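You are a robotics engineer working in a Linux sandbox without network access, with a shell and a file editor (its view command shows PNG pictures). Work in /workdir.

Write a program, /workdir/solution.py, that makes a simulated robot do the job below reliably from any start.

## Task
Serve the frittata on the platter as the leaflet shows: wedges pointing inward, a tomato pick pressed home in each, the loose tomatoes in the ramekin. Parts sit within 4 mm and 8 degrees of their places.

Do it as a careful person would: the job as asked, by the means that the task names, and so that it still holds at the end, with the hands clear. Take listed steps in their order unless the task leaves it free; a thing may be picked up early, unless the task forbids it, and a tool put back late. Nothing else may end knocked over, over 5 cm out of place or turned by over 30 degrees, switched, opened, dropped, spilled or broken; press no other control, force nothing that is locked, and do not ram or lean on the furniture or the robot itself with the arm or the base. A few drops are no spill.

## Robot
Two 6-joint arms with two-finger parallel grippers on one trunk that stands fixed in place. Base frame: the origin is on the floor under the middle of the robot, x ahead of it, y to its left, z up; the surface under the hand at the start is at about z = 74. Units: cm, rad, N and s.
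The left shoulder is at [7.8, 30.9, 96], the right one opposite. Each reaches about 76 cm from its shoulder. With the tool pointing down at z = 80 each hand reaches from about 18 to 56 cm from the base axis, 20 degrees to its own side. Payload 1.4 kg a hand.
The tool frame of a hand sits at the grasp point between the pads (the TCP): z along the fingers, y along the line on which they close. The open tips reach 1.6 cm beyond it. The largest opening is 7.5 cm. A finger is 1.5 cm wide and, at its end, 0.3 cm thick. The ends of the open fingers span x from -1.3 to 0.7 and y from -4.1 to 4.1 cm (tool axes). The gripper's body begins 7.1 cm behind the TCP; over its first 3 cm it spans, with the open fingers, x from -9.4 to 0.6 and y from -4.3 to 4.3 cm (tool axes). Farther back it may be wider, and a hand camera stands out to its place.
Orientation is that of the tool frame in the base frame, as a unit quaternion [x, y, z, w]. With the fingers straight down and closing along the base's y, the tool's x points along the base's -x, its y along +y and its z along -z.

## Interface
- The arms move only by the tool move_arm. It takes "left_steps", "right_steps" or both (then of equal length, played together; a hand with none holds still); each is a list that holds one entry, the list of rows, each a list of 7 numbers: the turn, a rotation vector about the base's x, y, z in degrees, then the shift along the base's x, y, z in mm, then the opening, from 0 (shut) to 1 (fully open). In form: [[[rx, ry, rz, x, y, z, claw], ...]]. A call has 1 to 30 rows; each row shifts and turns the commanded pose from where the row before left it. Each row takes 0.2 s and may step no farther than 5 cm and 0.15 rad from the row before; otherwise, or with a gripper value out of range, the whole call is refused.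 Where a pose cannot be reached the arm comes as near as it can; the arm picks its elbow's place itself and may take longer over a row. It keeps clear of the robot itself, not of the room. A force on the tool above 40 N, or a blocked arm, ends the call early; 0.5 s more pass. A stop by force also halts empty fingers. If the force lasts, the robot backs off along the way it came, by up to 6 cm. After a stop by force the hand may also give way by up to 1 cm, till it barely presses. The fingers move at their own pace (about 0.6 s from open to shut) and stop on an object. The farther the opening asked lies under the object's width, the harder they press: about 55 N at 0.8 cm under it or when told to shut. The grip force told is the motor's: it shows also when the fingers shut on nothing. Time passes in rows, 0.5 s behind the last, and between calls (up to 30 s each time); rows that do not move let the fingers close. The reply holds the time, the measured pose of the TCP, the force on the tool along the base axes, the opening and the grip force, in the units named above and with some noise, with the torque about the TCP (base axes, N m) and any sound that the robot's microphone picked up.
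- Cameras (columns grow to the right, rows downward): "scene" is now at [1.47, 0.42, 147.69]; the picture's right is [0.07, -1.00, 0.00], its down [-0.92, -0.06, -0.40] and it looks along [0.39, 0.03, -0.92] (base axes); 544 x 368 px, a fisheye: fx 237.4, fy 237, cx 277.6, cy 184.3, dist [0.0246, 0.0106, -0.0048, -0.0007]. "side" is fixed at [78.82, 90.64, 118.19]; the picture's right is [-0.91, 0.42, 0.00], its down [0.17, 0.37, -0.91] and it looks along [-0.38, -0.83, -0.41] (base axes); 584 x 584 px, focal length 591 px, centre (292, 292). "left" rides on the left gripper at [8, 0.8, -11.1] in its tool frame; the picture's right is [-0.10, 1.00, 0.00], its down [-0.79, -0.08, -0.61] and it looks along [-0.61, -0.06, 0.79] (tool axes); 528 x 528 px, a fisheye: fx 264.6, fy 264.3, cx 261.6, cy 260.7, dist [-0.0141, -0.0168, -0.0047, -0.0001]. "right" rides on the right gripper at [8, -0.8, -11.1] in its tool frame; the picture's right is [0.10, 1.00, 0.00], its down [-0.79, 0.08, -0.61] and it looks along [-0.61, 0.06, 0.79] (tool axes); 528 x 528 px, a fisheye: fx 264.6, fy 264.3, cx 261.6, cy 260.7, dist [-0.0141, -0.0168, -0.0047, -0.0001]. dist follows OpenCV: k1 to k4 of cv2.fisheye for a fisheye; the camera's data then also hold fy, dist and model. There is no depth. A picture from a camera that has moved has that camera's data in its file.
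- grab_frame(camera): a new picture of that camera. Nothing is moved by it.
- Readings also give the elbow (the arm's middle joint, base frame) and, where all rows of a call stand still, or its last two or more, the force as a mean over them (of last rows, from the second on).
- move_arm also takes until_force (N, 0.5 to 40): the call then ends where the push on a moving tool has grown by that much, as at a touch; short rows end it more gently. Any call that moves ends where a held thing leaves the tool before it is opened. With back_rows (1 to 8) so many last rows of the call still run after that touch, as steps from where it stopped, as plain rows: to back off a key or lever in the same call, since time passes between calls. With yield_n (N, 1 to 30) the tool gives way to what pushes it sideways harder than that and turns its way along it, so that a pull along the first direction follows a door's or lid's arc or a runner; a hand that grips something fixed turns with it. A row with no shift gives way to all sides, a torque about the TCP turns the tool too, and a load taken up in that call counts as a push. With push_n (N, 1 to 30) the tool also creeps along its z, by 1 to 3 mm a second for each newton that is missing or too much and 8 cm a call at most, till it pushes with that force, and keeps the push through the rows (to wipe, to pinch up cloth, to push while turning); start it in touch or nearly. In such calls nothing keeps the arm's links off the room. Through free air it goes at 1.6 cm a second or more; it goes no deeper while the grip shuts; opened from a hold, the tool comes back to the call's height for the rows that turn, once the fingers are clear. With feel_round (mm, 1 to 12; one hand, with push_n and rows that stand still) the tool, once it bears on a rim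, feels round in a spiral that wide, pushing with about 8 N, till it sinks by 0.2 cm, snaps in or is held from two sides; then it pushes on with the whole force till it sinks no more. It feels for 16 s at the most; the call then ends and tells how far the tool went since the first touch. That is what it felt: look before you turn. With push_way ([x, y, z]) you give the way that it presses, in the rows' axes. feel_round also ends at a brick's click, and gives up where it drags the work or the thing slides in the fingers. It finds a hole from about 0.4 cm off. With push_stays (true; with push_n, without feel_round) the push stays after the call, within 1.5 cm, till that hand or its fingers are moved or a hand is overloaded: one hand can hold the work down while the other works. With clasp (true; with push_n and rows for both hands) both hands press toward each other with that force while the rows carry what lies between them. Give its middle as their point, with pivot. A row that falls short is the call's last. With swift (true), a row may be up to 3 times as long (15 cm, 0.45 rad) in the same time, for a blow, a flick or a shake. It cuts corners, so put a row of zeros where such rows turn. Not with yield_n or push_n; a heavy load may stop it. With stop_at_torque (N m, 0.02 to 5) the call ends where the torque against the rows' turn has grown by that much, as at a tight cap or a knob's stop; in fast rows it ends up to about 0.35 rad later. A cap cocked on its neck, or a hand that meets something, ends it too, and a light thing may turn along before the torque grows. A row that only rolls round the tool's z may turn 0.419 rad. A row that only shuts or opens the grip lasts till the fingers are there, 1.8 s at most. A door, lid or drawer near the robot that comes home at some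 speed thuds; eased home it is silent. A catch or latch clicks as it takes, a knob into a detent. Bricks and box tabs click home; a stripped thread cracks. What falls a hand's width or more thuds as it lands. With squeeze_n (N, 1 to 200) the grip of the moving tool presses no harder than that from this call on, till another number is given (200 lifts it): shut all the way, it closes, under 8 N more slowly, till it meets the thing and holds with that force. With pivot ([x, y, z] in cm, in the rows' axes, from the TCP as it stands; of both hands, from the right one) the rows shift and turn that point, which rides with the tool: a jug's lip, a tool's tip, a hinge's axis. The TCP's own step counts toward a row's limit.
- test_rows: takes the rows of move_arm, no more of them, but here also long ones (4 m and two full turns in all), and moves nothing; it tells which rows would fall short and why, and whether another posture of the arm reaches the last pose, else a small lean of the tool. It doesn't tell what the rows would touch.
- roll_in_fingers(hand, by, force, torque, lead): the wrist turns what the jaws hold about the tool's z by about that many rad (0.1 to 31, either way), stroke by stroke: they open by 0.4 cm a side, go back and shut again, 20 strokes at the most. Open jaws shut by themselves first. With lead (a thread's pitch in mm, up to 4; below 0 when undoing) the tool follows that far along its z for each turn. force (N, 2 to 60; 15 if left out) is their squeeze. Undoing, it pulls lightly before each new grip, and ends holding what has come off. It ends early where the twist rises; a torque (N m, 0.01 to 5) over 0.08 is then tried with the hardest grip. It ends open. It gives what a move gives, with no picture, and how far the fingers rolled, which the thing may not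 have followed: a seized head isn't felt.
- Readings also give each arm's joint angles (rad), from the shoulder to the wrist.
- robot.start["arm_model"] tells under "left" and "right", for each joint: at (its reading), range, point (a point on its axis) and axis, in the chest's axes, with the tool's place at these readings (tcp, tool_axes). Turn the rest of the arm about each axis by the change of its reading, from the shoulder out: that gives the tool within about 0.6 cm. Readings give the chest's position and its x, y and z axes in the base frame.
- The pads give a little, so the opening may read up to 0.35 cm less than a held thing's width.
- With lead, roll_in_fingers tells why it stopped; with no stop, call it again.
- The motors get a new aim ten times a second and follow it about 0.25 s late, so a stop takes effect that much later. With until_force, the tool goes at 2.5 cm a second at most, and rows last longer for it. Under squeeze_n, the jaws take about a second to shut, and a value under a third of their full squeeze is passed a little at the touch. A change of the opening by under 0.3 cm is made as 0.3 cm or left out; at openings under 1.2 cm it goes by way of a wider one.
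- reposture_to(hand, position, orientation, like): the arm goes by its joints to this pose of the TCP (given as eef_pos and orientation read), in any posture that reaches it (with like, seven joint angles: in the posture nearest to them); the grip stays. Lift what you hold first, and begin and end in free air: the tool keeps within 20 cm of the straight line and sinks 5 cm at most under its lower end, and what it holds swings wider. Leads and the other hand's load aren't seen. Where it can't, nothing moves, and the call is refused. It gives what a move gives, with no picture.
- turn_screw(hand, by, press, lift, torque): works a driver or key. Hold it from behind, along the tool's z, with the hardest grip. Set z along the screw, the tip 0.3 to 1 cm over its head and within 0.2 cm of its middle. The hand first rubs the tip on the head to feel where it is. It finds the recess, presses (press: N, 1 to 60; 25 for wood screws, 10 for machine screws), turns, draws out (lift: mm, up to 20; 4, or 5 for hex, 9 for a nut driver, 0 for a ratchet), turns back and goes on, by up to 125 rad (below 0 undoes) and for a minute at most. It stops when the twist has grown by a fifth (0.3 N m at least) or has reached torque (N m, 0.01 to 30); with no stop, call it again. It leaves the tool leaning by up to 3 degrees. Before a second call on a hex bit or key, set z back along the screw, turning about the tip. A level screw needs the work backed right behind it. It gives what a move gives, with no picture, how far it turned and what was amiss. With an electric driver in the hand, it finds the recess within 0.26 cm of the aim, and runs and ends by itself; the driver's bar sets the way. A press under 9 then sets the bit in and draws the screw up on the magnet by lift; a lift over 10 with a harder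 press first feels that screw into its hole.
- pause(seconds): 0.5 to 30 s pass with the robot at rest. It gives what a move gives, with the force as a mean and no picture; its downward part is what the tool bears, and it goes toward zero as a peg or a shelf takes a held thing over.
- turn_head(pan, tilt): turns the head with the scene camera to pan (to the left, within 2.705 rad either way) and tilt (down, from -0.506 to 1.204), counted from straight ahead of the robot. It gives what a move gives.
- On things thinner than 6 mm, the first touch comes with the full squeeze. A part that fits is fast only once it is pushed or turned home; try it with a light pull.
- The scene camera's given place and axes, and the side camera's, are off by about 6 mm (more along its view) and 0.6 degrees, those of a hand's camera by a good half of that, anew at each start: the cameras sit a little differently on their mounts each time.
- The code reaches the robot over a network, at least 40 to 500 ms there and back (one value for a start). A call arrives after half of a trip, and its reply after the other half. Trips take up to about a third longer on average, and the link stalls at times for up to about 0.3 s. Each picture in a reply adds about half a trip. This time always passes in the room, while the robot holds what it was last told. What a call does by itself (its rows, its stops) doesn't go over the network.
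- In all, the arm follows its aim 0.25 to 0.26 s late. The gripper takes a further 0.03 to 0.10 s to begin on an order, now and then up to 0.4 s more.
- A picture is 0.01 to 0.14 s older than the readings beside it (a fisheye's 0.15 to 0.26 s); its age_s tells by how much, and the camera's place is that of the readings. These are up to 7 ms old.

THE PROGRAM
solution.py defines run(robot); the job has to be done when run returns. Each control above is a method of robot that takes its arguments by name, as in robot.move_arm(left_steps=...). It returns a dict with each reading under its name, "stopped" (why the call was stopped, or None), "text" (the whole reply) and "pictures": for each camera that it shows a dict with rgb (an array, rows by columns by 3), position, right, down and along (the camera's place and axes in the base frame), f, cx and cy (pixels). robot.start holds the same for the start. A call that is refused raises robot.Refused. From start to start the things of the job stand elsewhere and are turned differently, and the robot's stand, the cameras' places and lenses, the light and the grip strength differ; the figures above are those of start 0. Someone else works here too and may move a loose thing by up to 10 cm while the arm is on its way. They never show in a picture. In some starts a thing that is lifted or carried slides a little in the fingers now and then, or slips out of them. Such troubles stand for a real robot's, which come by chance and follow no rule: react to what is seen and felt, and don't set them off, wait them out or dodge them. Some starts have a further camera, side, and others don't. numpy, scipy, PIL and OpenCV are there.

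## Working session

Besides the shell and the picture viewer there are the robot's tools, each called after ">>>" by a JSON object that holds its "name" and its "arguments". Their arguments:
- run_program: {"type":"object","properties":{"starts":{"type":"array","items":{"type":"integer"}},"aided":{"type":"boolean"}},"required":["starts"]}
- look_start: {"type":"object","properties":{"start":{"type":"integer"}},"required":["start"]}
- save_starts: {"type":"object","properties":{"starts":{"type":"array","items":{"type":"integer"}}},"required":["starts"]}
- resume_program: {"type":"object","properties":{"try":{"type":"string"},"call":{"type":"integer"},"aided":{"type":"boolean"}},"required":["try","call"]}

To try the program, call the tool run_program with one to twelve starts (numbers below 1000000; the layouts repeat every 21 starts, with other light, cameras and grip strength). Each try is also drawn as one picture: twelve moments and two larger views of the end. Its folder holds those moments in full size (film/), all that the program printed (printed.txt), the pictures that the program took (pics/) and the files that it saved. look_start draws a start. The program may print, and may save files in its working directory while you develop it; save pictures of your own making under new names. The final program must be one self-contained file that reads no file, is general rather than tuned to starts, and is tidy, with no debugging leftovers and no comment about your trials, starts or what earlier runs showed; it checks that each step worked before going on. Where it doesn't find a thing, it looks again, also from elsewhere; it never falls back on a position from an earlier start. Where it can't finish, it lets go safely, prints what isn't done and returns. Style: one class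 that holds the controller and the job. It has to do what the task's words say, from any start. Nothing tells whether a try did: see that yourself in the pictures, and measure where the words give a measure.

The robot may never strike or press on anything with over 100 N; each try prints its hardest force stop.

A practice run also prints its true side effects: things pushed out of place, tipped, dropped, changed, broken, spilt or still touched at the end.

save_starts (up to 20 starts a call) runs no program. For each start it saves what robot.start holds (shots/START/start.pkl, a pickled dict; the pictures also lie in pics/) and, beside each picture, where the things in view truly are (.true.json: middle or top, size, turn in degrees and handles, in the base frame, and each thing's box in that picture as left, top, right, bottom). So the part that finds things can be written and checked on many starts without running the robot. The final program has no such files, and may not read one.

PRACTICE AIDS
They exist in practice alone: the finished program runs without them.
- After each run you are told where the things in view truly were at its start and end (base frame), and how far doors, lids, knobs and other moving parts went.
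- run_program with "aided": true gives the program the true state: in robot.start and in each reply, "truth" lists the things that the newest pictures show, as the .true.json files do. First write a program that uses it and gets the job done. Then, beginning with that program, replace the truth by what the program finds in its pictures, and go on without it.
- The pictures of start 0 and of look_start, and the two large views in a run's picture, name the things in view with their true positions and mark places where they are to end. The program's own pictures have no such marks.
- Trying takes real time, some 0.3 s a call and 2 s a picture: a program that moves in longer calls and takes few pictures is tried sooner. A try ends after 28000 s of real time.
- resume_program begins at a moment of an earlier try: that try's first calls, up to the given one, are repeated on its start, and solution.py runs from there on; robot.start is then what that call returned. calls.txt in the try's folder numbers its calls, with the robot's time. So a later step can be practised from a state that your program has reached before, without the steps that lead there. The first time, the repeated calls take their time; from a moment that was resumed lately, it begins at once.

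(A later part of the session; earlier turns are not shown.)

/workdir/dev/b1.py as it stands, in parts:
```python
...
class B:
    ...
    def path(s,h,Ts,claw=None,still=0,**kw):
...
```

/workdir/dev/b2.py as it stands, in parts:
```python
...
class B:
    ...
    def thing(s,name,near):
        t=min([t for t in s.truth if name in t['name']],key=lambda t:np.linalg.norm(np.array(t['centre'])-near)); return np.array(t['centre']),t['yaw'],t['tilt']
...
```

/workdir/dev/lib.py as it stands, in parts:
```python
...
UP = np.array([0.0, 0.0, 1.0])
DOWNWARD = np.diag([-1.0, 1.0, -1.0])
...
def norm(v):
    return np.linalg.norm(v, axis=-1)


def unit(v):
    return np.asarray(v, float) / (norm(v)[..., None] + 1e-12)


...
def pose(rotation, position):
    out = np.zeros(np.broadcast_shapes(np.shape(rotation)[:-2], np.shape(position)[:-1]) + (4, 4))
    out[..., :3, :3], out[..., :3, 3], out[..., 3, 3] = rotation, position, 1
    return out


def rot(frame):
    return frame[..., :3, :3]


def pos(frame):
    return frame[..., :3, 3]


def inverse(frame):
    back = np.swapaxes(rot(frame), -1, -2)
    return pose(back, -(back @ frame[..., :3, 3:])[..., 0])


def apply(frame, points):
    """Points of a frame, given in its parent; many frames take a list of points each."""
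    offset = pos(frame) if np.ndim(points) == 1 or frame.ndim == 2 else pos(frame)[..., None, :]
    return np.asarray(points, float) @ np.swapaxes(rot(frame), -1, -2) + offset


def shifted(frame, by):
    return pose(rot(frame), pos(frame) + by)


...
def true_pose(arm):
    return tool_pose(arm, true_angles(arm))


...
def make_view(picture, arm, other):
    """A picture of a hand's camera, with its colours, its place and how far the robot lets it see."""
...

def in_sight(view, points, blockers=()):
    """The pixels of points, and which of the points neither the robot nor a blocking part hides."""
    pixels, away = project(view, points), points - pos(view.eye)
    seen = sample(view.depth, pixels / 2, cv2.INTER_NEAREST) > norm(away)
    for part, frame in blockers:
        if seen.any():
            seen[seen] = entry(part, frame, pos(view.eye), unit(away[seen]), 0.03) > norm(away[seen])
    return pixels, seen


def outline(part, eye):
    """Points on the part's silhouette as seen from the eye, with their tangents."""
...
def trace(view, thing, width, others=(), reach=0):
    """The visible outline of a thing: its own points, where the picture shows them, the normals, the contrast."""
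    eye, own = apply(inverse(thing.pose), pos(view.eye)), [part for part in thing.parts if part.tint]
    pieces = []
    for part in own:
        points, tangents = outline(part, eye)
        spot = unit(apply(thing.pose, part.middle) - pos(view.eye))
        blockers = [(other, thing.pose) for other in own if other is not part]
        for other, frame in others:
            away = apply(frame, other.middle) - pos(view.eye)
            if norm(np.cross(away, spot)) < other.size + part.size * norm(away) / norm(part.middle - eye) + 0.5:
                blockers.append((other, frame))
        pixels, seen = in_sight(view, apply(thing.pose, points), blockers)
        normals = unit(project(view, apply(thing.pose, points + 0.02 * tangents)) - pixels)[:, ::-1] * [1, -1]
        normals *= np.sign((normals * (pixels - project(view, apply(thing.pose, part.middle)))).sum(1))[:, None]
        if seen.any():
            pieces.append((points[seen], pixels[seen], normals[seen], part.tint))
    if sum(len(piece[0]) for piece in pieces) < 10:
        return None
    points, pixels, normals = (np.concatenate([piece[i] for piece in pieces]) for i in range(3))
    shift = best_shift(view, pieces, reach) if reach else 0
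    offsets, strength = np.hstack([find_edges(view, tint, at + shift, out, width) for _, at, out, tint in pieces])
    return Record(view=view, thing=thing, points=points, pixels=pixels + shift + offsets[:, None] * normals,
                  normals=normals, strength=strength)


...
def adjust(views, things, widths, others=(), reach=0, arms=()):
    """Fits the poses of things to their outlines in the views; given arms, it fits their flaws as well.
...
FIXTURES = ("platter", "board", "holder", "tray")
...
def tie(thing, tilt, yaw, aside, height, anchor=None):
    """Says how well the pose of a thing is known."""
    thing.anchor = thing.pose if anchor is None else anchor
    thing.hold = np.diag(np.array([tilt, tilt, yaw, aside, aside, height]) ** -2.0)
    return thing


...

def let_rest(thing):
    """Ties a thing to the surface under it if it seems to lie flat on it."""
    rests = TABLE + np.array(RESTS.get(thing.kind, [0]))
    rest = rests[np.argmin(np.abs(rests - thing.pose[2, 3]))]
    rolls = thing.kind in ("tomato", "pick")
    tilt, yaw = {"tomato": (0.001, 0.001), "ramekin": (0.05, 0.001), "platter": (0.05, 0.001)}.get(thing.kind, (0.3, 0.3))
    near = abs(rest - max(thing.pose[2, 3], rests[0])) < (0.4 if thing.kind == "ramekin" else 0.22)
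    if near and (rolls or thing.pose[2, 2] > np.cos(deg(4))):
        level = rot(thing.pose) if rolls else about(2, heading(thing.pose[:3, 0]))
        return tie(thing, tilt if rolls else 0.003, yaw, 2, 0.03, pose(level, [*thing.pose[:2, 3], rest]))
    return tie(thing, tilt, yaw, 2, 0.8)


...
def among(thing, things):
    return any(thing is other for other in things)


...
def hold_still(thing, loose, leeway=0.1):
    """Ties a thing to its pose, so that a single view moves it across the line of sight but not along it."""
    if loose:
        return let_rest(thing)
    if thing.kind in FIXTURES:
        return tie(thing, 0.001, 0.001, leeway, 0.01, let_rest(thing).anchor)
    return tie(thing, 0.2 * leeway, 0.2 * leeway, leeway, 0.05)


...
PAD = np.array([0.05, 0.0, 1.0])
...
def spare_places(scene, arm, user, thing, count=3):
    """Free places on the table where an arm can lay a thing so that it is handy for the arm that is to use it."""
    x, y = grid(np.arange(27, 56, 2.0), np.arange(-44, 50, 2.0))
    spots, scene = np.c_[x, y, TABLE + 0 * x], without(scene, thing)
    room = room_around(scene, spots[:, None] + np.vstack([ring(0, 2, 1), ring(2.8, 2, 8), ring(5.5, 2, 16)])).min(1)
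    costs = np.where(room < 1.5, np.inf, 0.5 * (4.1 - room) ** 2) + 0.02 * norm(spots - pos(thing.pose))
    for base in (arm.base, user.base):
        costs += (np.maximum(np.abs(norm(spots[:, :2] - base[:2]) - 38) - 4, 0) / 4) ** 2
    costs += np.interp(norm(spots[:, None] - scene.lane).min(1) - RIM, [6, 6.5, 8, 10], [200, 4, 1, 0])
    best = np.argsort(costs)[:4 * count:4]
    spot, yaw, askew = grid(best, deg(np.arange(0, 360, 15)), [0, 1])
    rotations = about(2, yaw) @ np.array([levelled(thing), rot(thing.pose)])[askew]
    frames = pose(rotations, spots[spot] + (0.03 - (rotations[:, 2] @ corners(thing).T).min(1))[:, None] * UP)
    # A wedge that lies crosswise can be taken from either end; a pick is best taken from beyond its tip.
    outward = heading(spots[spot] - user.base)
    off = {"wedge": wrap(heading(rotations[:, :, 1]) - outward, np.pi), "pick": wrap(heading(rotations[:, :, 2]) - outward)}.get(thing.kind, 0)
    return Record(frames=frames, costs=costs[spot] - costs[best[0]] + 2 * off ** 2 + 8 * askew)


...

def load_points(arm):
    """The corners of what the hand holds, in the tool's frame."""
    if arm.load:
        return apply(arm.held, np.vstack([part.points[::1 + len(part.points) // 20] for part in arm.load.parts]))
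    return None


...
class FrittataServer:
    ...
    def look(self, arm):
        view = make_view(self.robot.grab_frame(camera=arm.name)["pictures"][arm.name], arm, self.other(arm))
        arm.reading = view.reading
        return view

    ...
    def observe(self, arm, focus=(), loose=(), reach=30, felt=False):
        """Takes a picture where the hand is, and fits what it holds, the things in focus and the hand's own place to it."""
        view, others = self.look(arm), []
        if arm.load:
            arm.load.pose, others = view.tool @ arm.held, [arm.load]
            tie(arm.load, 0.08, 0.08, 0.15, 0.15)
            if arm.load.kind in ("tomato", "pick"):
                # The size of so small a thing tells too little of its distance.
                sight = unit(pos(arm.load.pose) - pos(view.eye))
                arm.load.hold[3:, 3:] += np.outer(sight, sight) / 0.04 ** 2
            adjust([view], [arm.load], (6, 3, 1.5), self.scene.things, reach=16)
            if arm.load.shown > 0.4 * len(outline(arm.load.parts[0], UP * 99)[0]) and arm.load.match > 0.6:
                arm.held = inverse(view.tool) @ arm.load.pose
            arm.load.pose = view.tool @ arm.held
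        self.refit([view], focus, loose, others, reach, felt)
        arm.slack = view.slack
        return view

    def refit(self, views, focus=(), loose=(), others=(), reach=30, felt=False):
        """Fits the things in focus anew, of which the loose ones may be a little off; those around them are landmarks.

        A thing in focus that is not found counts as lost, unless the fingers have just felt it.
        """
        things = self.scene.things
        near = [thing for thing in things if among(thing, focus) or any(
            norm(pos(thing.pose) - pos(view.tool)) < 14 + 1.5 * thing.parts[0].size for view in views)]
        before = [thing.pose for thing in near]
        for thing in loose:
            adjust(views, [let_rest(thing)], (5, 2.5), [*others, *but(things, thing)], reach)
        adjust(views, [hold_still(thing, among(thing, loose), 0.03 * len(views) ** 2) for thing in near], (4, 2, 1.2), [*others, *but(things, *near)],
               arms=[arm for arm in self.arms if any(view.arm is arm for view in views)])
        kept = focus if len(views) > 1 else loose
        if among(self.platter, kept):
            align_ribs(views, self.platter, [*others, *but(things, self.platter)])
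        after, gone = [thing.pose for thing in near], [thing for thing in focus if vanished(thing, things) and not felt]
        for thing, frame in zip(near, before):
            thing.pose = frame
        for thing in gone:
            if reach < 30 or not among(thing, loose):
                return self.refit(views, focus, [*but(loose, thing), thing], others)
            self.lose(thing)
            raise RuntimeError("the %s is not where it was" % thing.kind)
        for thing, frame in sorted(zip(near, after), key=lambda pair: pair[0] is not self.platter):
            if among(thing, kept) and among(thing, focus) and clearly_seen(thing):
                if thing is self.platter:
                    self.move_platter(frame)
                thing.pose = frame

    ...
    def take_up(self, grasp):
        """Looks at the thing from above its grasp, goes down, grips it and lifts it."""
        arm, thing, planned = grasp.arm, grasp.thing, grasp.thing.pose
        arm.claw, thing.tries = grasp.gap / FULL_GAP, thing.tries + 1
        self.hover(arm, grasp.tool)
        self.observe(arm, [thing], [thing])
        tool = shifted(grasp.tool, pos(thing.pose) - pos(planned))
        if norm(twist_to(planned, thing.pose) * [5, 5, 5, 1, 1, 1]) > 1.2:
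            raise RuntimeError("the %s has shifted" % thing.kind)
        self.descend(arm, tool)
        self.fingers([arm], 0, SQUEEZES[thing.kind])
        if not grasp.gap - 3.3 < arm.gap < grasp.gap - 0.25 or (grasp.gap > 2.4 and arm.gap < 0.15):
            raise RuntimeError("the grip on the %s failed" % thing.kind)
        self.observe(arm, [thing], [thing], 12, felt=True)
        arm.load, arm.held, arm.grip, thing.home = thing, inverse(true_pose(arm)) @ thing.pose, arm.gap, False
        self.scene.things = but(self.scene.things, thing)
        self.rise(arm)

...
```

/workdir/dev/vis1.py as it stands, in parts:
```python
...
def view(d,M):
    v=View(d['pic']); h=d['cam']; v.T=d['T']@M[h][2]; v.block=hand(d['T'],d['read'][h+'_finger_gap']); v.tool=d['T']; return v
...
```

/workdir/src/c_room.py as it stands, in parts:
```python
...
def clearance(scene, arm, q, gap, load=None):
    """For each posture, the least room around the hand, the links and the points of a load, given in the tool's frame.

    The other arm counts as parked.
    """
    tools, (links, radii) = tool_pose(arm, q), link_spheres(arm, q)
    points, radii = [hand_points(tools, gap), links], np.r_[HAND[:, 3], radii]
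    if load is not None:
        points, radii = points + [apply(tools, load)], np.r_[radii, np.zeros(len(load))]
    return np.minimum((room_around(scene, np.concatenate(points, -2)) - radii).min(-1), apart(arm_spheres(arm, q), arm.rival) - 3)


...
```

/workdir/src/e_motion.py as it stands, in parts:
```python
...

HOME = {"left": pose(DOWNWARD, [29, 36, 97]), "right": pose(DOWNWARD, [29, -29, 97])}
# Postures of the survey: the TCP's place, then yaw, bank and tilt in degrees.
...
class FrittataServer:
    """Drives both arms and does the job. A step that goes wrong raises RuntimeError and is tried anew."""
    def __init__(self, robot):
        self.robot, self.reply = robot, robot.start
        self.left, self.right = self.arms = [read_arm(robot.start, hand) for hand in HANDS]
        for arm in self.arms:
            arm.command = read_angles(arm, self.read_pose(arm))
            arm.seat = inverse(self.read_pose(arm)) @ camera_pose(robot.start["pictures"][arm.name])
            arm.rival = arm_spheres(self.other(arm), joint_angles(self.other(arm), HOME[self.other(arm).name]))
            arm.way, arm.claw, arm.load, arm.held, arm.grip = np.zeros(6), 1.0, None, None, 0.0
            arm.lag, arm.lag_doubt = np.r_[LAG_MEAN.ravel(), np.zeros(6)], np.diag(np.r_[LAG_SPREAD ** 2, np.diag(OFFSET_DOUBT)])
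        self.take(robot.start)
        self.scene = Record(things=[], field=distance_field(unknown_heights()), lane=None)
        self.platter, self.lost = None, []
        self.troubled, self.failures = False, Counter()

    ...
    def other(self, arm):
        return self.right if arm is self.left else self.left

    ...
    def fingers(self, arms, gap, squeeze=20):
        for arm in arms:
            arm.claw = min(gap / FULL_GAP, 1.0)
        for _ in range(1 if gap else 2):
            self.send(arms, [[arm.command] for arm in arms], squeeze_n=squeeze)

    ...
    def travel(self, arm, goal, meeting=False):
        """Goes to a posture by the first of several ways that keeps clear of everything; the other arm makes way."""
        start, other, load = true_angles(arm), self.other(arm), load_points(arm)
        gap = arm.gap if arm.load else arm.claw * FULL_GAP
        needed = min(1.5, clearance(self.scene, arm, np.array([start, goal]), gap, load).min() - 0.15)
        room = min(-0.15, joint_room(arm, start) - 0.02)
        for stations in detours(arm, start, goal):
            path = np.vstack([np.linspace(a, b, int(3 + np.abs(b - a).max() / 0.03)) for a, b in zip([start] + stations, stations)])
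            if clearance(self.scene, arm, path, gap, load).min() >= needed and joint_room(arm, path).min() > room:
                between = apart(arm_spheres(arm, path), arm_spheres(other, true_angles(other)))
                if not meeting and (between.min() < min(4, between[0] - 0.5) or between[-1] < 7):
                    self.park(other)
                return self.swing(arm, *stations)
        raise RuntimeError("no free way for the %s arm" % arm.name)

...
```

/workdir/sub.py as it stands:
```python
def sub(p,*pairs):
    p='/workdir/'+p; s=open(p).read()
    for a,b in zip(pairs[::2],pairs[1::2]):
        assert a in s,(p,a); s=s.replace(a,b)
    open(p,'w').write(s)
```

View /workdir/v/a.png

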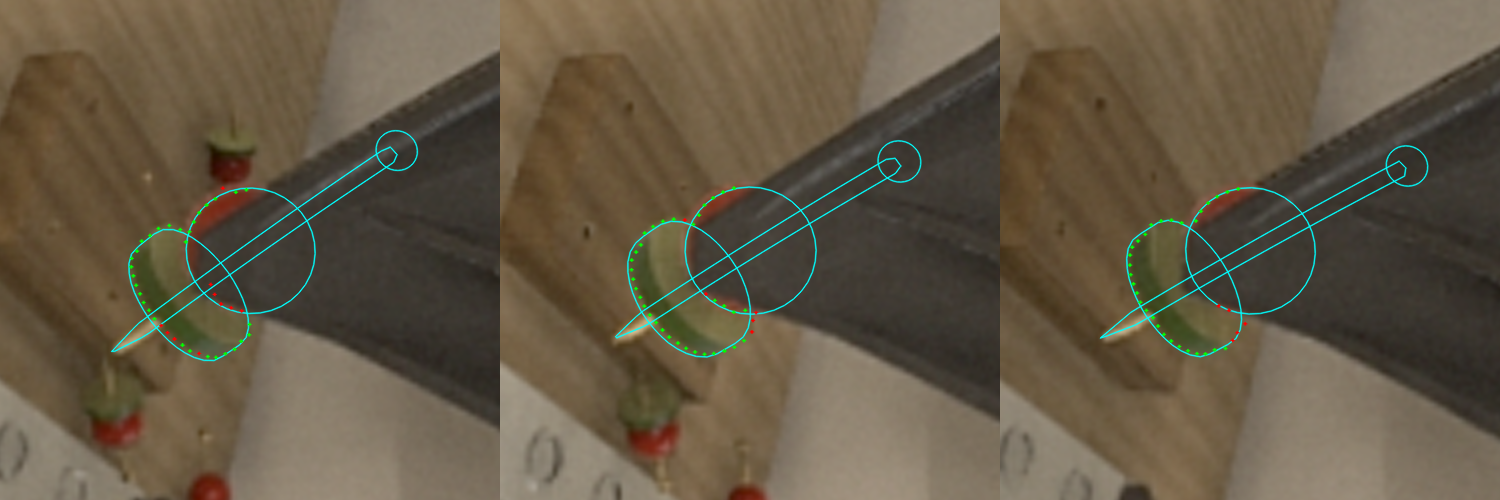

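```bash
cd /workdir; cp dev/lib.py dev/lib_old.py; python - <<'E'
from sub import sub
import re
s=open('src/f_look.py').read()
a=s.index('        view, others = self.look(arm), []'); b=s.index('    def refit(')
s=s[:a]+'''        view = self.look(arm)
        if arm.load:
            arm.load.pose = view.tool @ arm.held
        self.refit([view], focus, loose, [arm.load] if arm.load else [], reach, felt)
        arm.slack = view.slack
        if arm.load:
            self.refit_load(arm, view)
        return view

    def refit_load(self, arm, view):
        """Fits what the hand holds anew, since it may have slid in the fingers."""
        load = arm.load
        load.pose = view.tool @ arm.held
        tie(load, 0.08, 0.08, 0.15, 0.15)
        if load.kind in ("tomato", "pick"):
            # The size of so small a thing tells too little of its distance.
            sight = unit(pos(load.pose) - pos(view.eye))
            load.hold[3:, 3:] += np.outer(sight, sight) / 0.04 ** 2
        adjust([view], [load], (6, 3, 1.5), self.scene.things, reach=16)
        share = load.shown / len(outline(load.parts[0], UP * 99)[0])
        if share > 0.4 and load.match > 0.6:
            arm.held = inverse(view.tool) @ load.pose
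            arm.midlines += [off_midline(load, arm.held)] * (share > 0.52 and load.kind != "ramekin")
        arm.held = centred(arm, load, arm.held)
        load.pose = view.tool @ arm.held

'''+s[b:]
s=s.replace("adjust(views, [let_rest(thing)], (5, 2.5),","adjust(views, [hold_still(thing, True, leeway)], (5, 2.5),")
s=s.replace("hold_still(thing, among(thing, loose), 0.03 * len(views) ** 2)","hold_still(thing, among(thing, loose), leeway)")
s=s.replace("        things = self.scene.things\n        near =","        things, leeway = self.scene.things, 0.03 * len(views) ** 2\n        near =")
open('src/f_look.py','w').write(s)
sub('src/b_wfind.py',
'''def let_rest(thing):
    """Ties a thing to the surface under it if it seems to lie flat on it."""''',
'''def let_rest(thing, height=0.8):
    """Ties a thing to the surface under it if it seems to lie flat on it, and else loosely to its height."""''',
'''    return tie(thing, tilt, yaw, 2, 0.8)''','''    return tie(thing, tilt, yaw, 2, height)''',
'''        return let_rest(thing)
    if thing.kind in FIXTURES:''','''        return let_rest(thing, min(4 * leeway, 0.8))
    if thing.kind in FIXTURES:''')
sub('src/b_views.py',
'''def in_sight(view, points, blockers=()):''','''def in_sight(view, points, blockers=(), pad=0.03):''',
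'''unit(away[seen]), 0.03)''','''unit(away[seen]), pad)''',
'''in_sight(view, apply(thing.pose, points), blockers)''','''in_sight(view, apply(thing.pose, points), blockers, 0.025 * width)''')
sub('src/d_plan.py','''def load_points(arm):''','''def off_midline(thing, held):
    """How far the middle of a held thing, where the pads touch it, lies to one side of the tool's axis."""
    axis = {"wedge": held[:3, 0], "pick": held[:3, 2]}.get(thing.kind, np.zeros(3))
    return held[1, 3] + axis[1] * (axis @ (PAD - pos(held)))


def centred(arm, thing, held):
    """The pose of a thing in the hand, kept near the middle between the fingers, where good pictures have shown that to be."""
    aside = off_midline(thing, held) - np.median(arm.midlines)
    return held if thing.kind == "ramekin" else shifted(held, [0, np.clip(aside, -0.08, 0.08) - aside, 0])


def load_points(arm):''',
'''    for base in (arm.base, user.base):
        costs += (np''','''    for base, weight in (arm.base, 0.3), (user.base, 1.5):
        costs += weight * (np''')
sub('src/e_motion.py','''            arm.way, arm.claw,''','''            arm.midlines = [0.0]
            arm.way, arm.claw,''',
'''pose(DOWNWARD, [29, 36, 97]), "right": pose(DOWNWARD, [29, -29, 97])''','''pose(DOWNWARD, [28, 37, 97]), "right": pose(DOWNWARD, [28, -33, 97])''',
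'''min(4, between[0] - 0.5) or between[-1] < 7''','''min(7, between[0] - 0.5) or between[-1] < 10''')
sub('src/c_room.py','arm.rival) - 3)','arm.rival) - 6.5)')
sub('src/g_handle.py','''thing, inverse(true_pose(arm)) @ thing.pose, arm.gap, False''','''thing, centred(arm, thing, inverse(true_pose(arm)) @ thing.pose), arm.gap, False''')
E
./mk.sh dev; cat > dev/c5.py <<'E'
import sys,glob,pickle,importlib,copy; sys.path.insert(0,'/workdir/dev')
import numpy as np; np.set_printoptions(precision=2,suppress=True,linewidth=200)
libs=[importlib.import_module(n) for n in ('lib_old','lib')]
E=[[],[]]
for run in sys.argv[1:]:
  for f in sorted(glob.glob(f'/workdir/runs/{run}/obs/*.pkl')):
    st,name,pic,T=pickle.load(open(f,'rb')); arm=st['arms'][name=='right']
    if not arm.load or arm.load.kind!='wedge': continue
    pl=[u for u in T if 'platter' in u['name']]; out=[]
    for k,m in enumerate(libs):
        s0=copy.deepcopy(st); s=m.FrittataServer.__new__(m.FrittataServer); s.arms=s0['arms']; s.left,s.right=s.arms; s.platter=s0['platter']; s.lost=[]
        s.scene=m.Record(things=s0['things']); a=s.arms[name=='right']; a.midlines=[0.05]
        s.look=lambda a: m.make_view(pic,a,s.other(a))
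        try: v=s.observe(a,s0['focus'],s0['loose'])
        except RuntimeError: continue
        P=v.tool@a.held; u=min((u for u in T if 'wedge' in u['name']),key=lambda u:m.norm(np.array(u['centre'])-m.pos(P)))
        if not pl: continue
        e=(m.pos(P)-m.pos(s.platter.pose)-(np.array(u['centre'])-pl[0]['centre']+[0,0,.8]))@m.rot(P); E[k].append(e); out.append('%s %s m%.2f/%d'%(m.pos(a.held),e,a.load.match,a.load.due))
    print(f[-8:-4],' | '.join(out))
for e in E: print(np.sqrt((np.array(e)**2).mean(0)),np.abs(e).max(0))
E
python dev/c5.py 033_start18 030_start8
```

```text
2189 solution.py
0248 [0.31 0.03 0.86] [ 0.04 -0.06  0.03] m0.93/58 | [0.31 0.03 0.86] [ 0.04 -0.06  0.03] m0.93/58
0250 [-0.02  0.24  0.83] [0.38 0.17 0.15] m0.98/53 | [-0.02  0.22  0.83] [0.38 0.15 0.15] m0.96/56
0271 [ 1.08 -0.29  0.66] [-0.24 -0.39  0.18] m0.83/41 | [ 1.08 -0.07  0.66] [-0.23 -0.17  0.18] m0.85/39
0290 [ 1.   -0.28  0.52] [-0.13 -0.29 -0.01] m0.74/39 | [ 1.   -0.02  0.52] [-0.14 -0.03 -0.01] m0.78/36
0309 [ 1.21 -0.19  0.56] [-0.24 -0.23  0.04] m0.82/44 | [ 1.21 -0.02  0.56] [-0.24 -0.06  0.04] m0.86/43
0329 [0.84 0.09 0.86] [-0.03  0.13  0.01] m0.95/59 | [0.84 0.09 0.86] [-0.03  0.13  0.01] m0.95/59
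0331 [0.84 0.09 0.86] [0.05 0.03 0.07] m0.91/44 | [0.84 0.09 0.86] [0.05 0.03 0.07] m1.00/40
0352 [0.82 0.07 1.08] [ 0.16 -0.1  -0.13] m0.92/61 | [0.82 0.07 1.08] [ 0.16 -0.1  -0.13] m0.92/61
0354 [0.82 0.07 1.08] [ 0.18 -0.2  -0.14] m0.74/47 | [0.82 0.07 1.08] [ 0.18 -0.2  -0.14] m0.78/46
0375 [-0.72  0.07  1.24] [-0.12 -0.11 -0.1 ] m0.97/90 | [-0.72  0.07  1.24] [-0.12 -0.11 -0.1 ] m0.97/90
0377 [-0.7   0.06  1.24] [-0.03 -0.03 -0.06] m0.94/89 | [-0.7   0.06  1.24] [-0.03 -0.03 -0.06] m0.94/89
0395 [-0.19  0.03  1.66] [-0.07 -0.11 -0.09] m0.94/94 | [-0.19  0.03  1.66] [-0.07 -0.11 -0.09] m0.94/94
0397 [-0.19  0.04  1.64] [-0.1  -0.14 -0.06] m0.92/93 | [-0.19  0.04  1.64] [-0.1  -0.14 -0.06] m0.92/93
0416 [-0.69 -0.    1.19] [ 0.1  -0.14 -0.17] m0.98/90 | [-0.69 -0.    1.19] [ 0.1  -0.14 -0.17] m0.98/90
0439 [0.28 0.03 1.08] [ 0.03 -0.15  0.04] m0.92/93 | [0.28 0.03 1.08] [ 0.03 -0.15  0.04] m0.92/93
0441 [0.24 0.04 1.11] [-0.07 -0.13 -0.  ] m1.00/93 | [0.24 0.04 1.11] [-0.07 -0.13 -0.  ] m1.00/93
0638 [ 0.84 -0.04  0.86] [ 0.19 -0.14 -0.1 ] m0.74/94 | [ 0.84 -0.03  0.88] [ 0.2  -0.13 -0.12] m0.77/94
0204 [0.67 0.06 0.5 ] [ 0.11 -0.04 -0.04] m0.98/57 | [0.67 0.06 0.5 ] [ 0.1  -0.04 -0.04] m0.98/57
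0206 [0.67 0.06 0.5 ] [ 0.16 -0.09 -0.05] m0.88/33 | [0.67 0.06 0.5 ] [ 0.16 -0.09 -0.04] m0.87/30
0228 [0.84 0.1  0.73] [0.02 0.12 0.03] m0.93/59 | [0.84 0.1  0.73] [0.01 0.12 0.03] m0.93/59
0230 [0.84 0.1  0.73] [ 0.04 -0.02  0.11] m0.86/37 | [0.84 0.1  0.73] [ 0.04 -0.02  0.11] m0.91/33
0253 [0.89 0.09 0.75] [ 0.16 -0.19  0.06] m1.00/62 | [0.89 0.08 0.74] [ 0.14 -0.2   0.07] m1.00/62
0255 [0.89 0.09 0.75] [ 0.04 -0.14  0.04] m0.83/36 | [0.89 0.09 0.75] [ 0.04 -0.14  0.05] m0.88/34Traceback (most recent call last):
  File "/workdir/dev/c5.py", line 14, in <module>
    try: v=s.observe(a,s0['focus'],s0['loose'])
           ~~~~~~~~~^^^^^^^^^^^^^^^^^^^^^^^^^^^
  File "/workdir/dev/lib.py", line 1635, in observe
    self.refit_load(arm, view)
    ~~~~~~~~~~~~~~~^^^^^^^^^^^
  File "/workdir/dev/lib.py", line 1651, in refit_load
    arm.midlines += [off_midline(load, arm.held)] * (share > 0.52 and load.kind != "ramekin")
                    ~~~~~~~~~~~~~~~~~~~~~~~~~~~~~~^~~~~~~~~~~~~~~~~~~~~~~~~~~~~~~~~~~~~~~~~~~
TypeError: can't multiply sequence by non-int of type 'numpy.bool'
```

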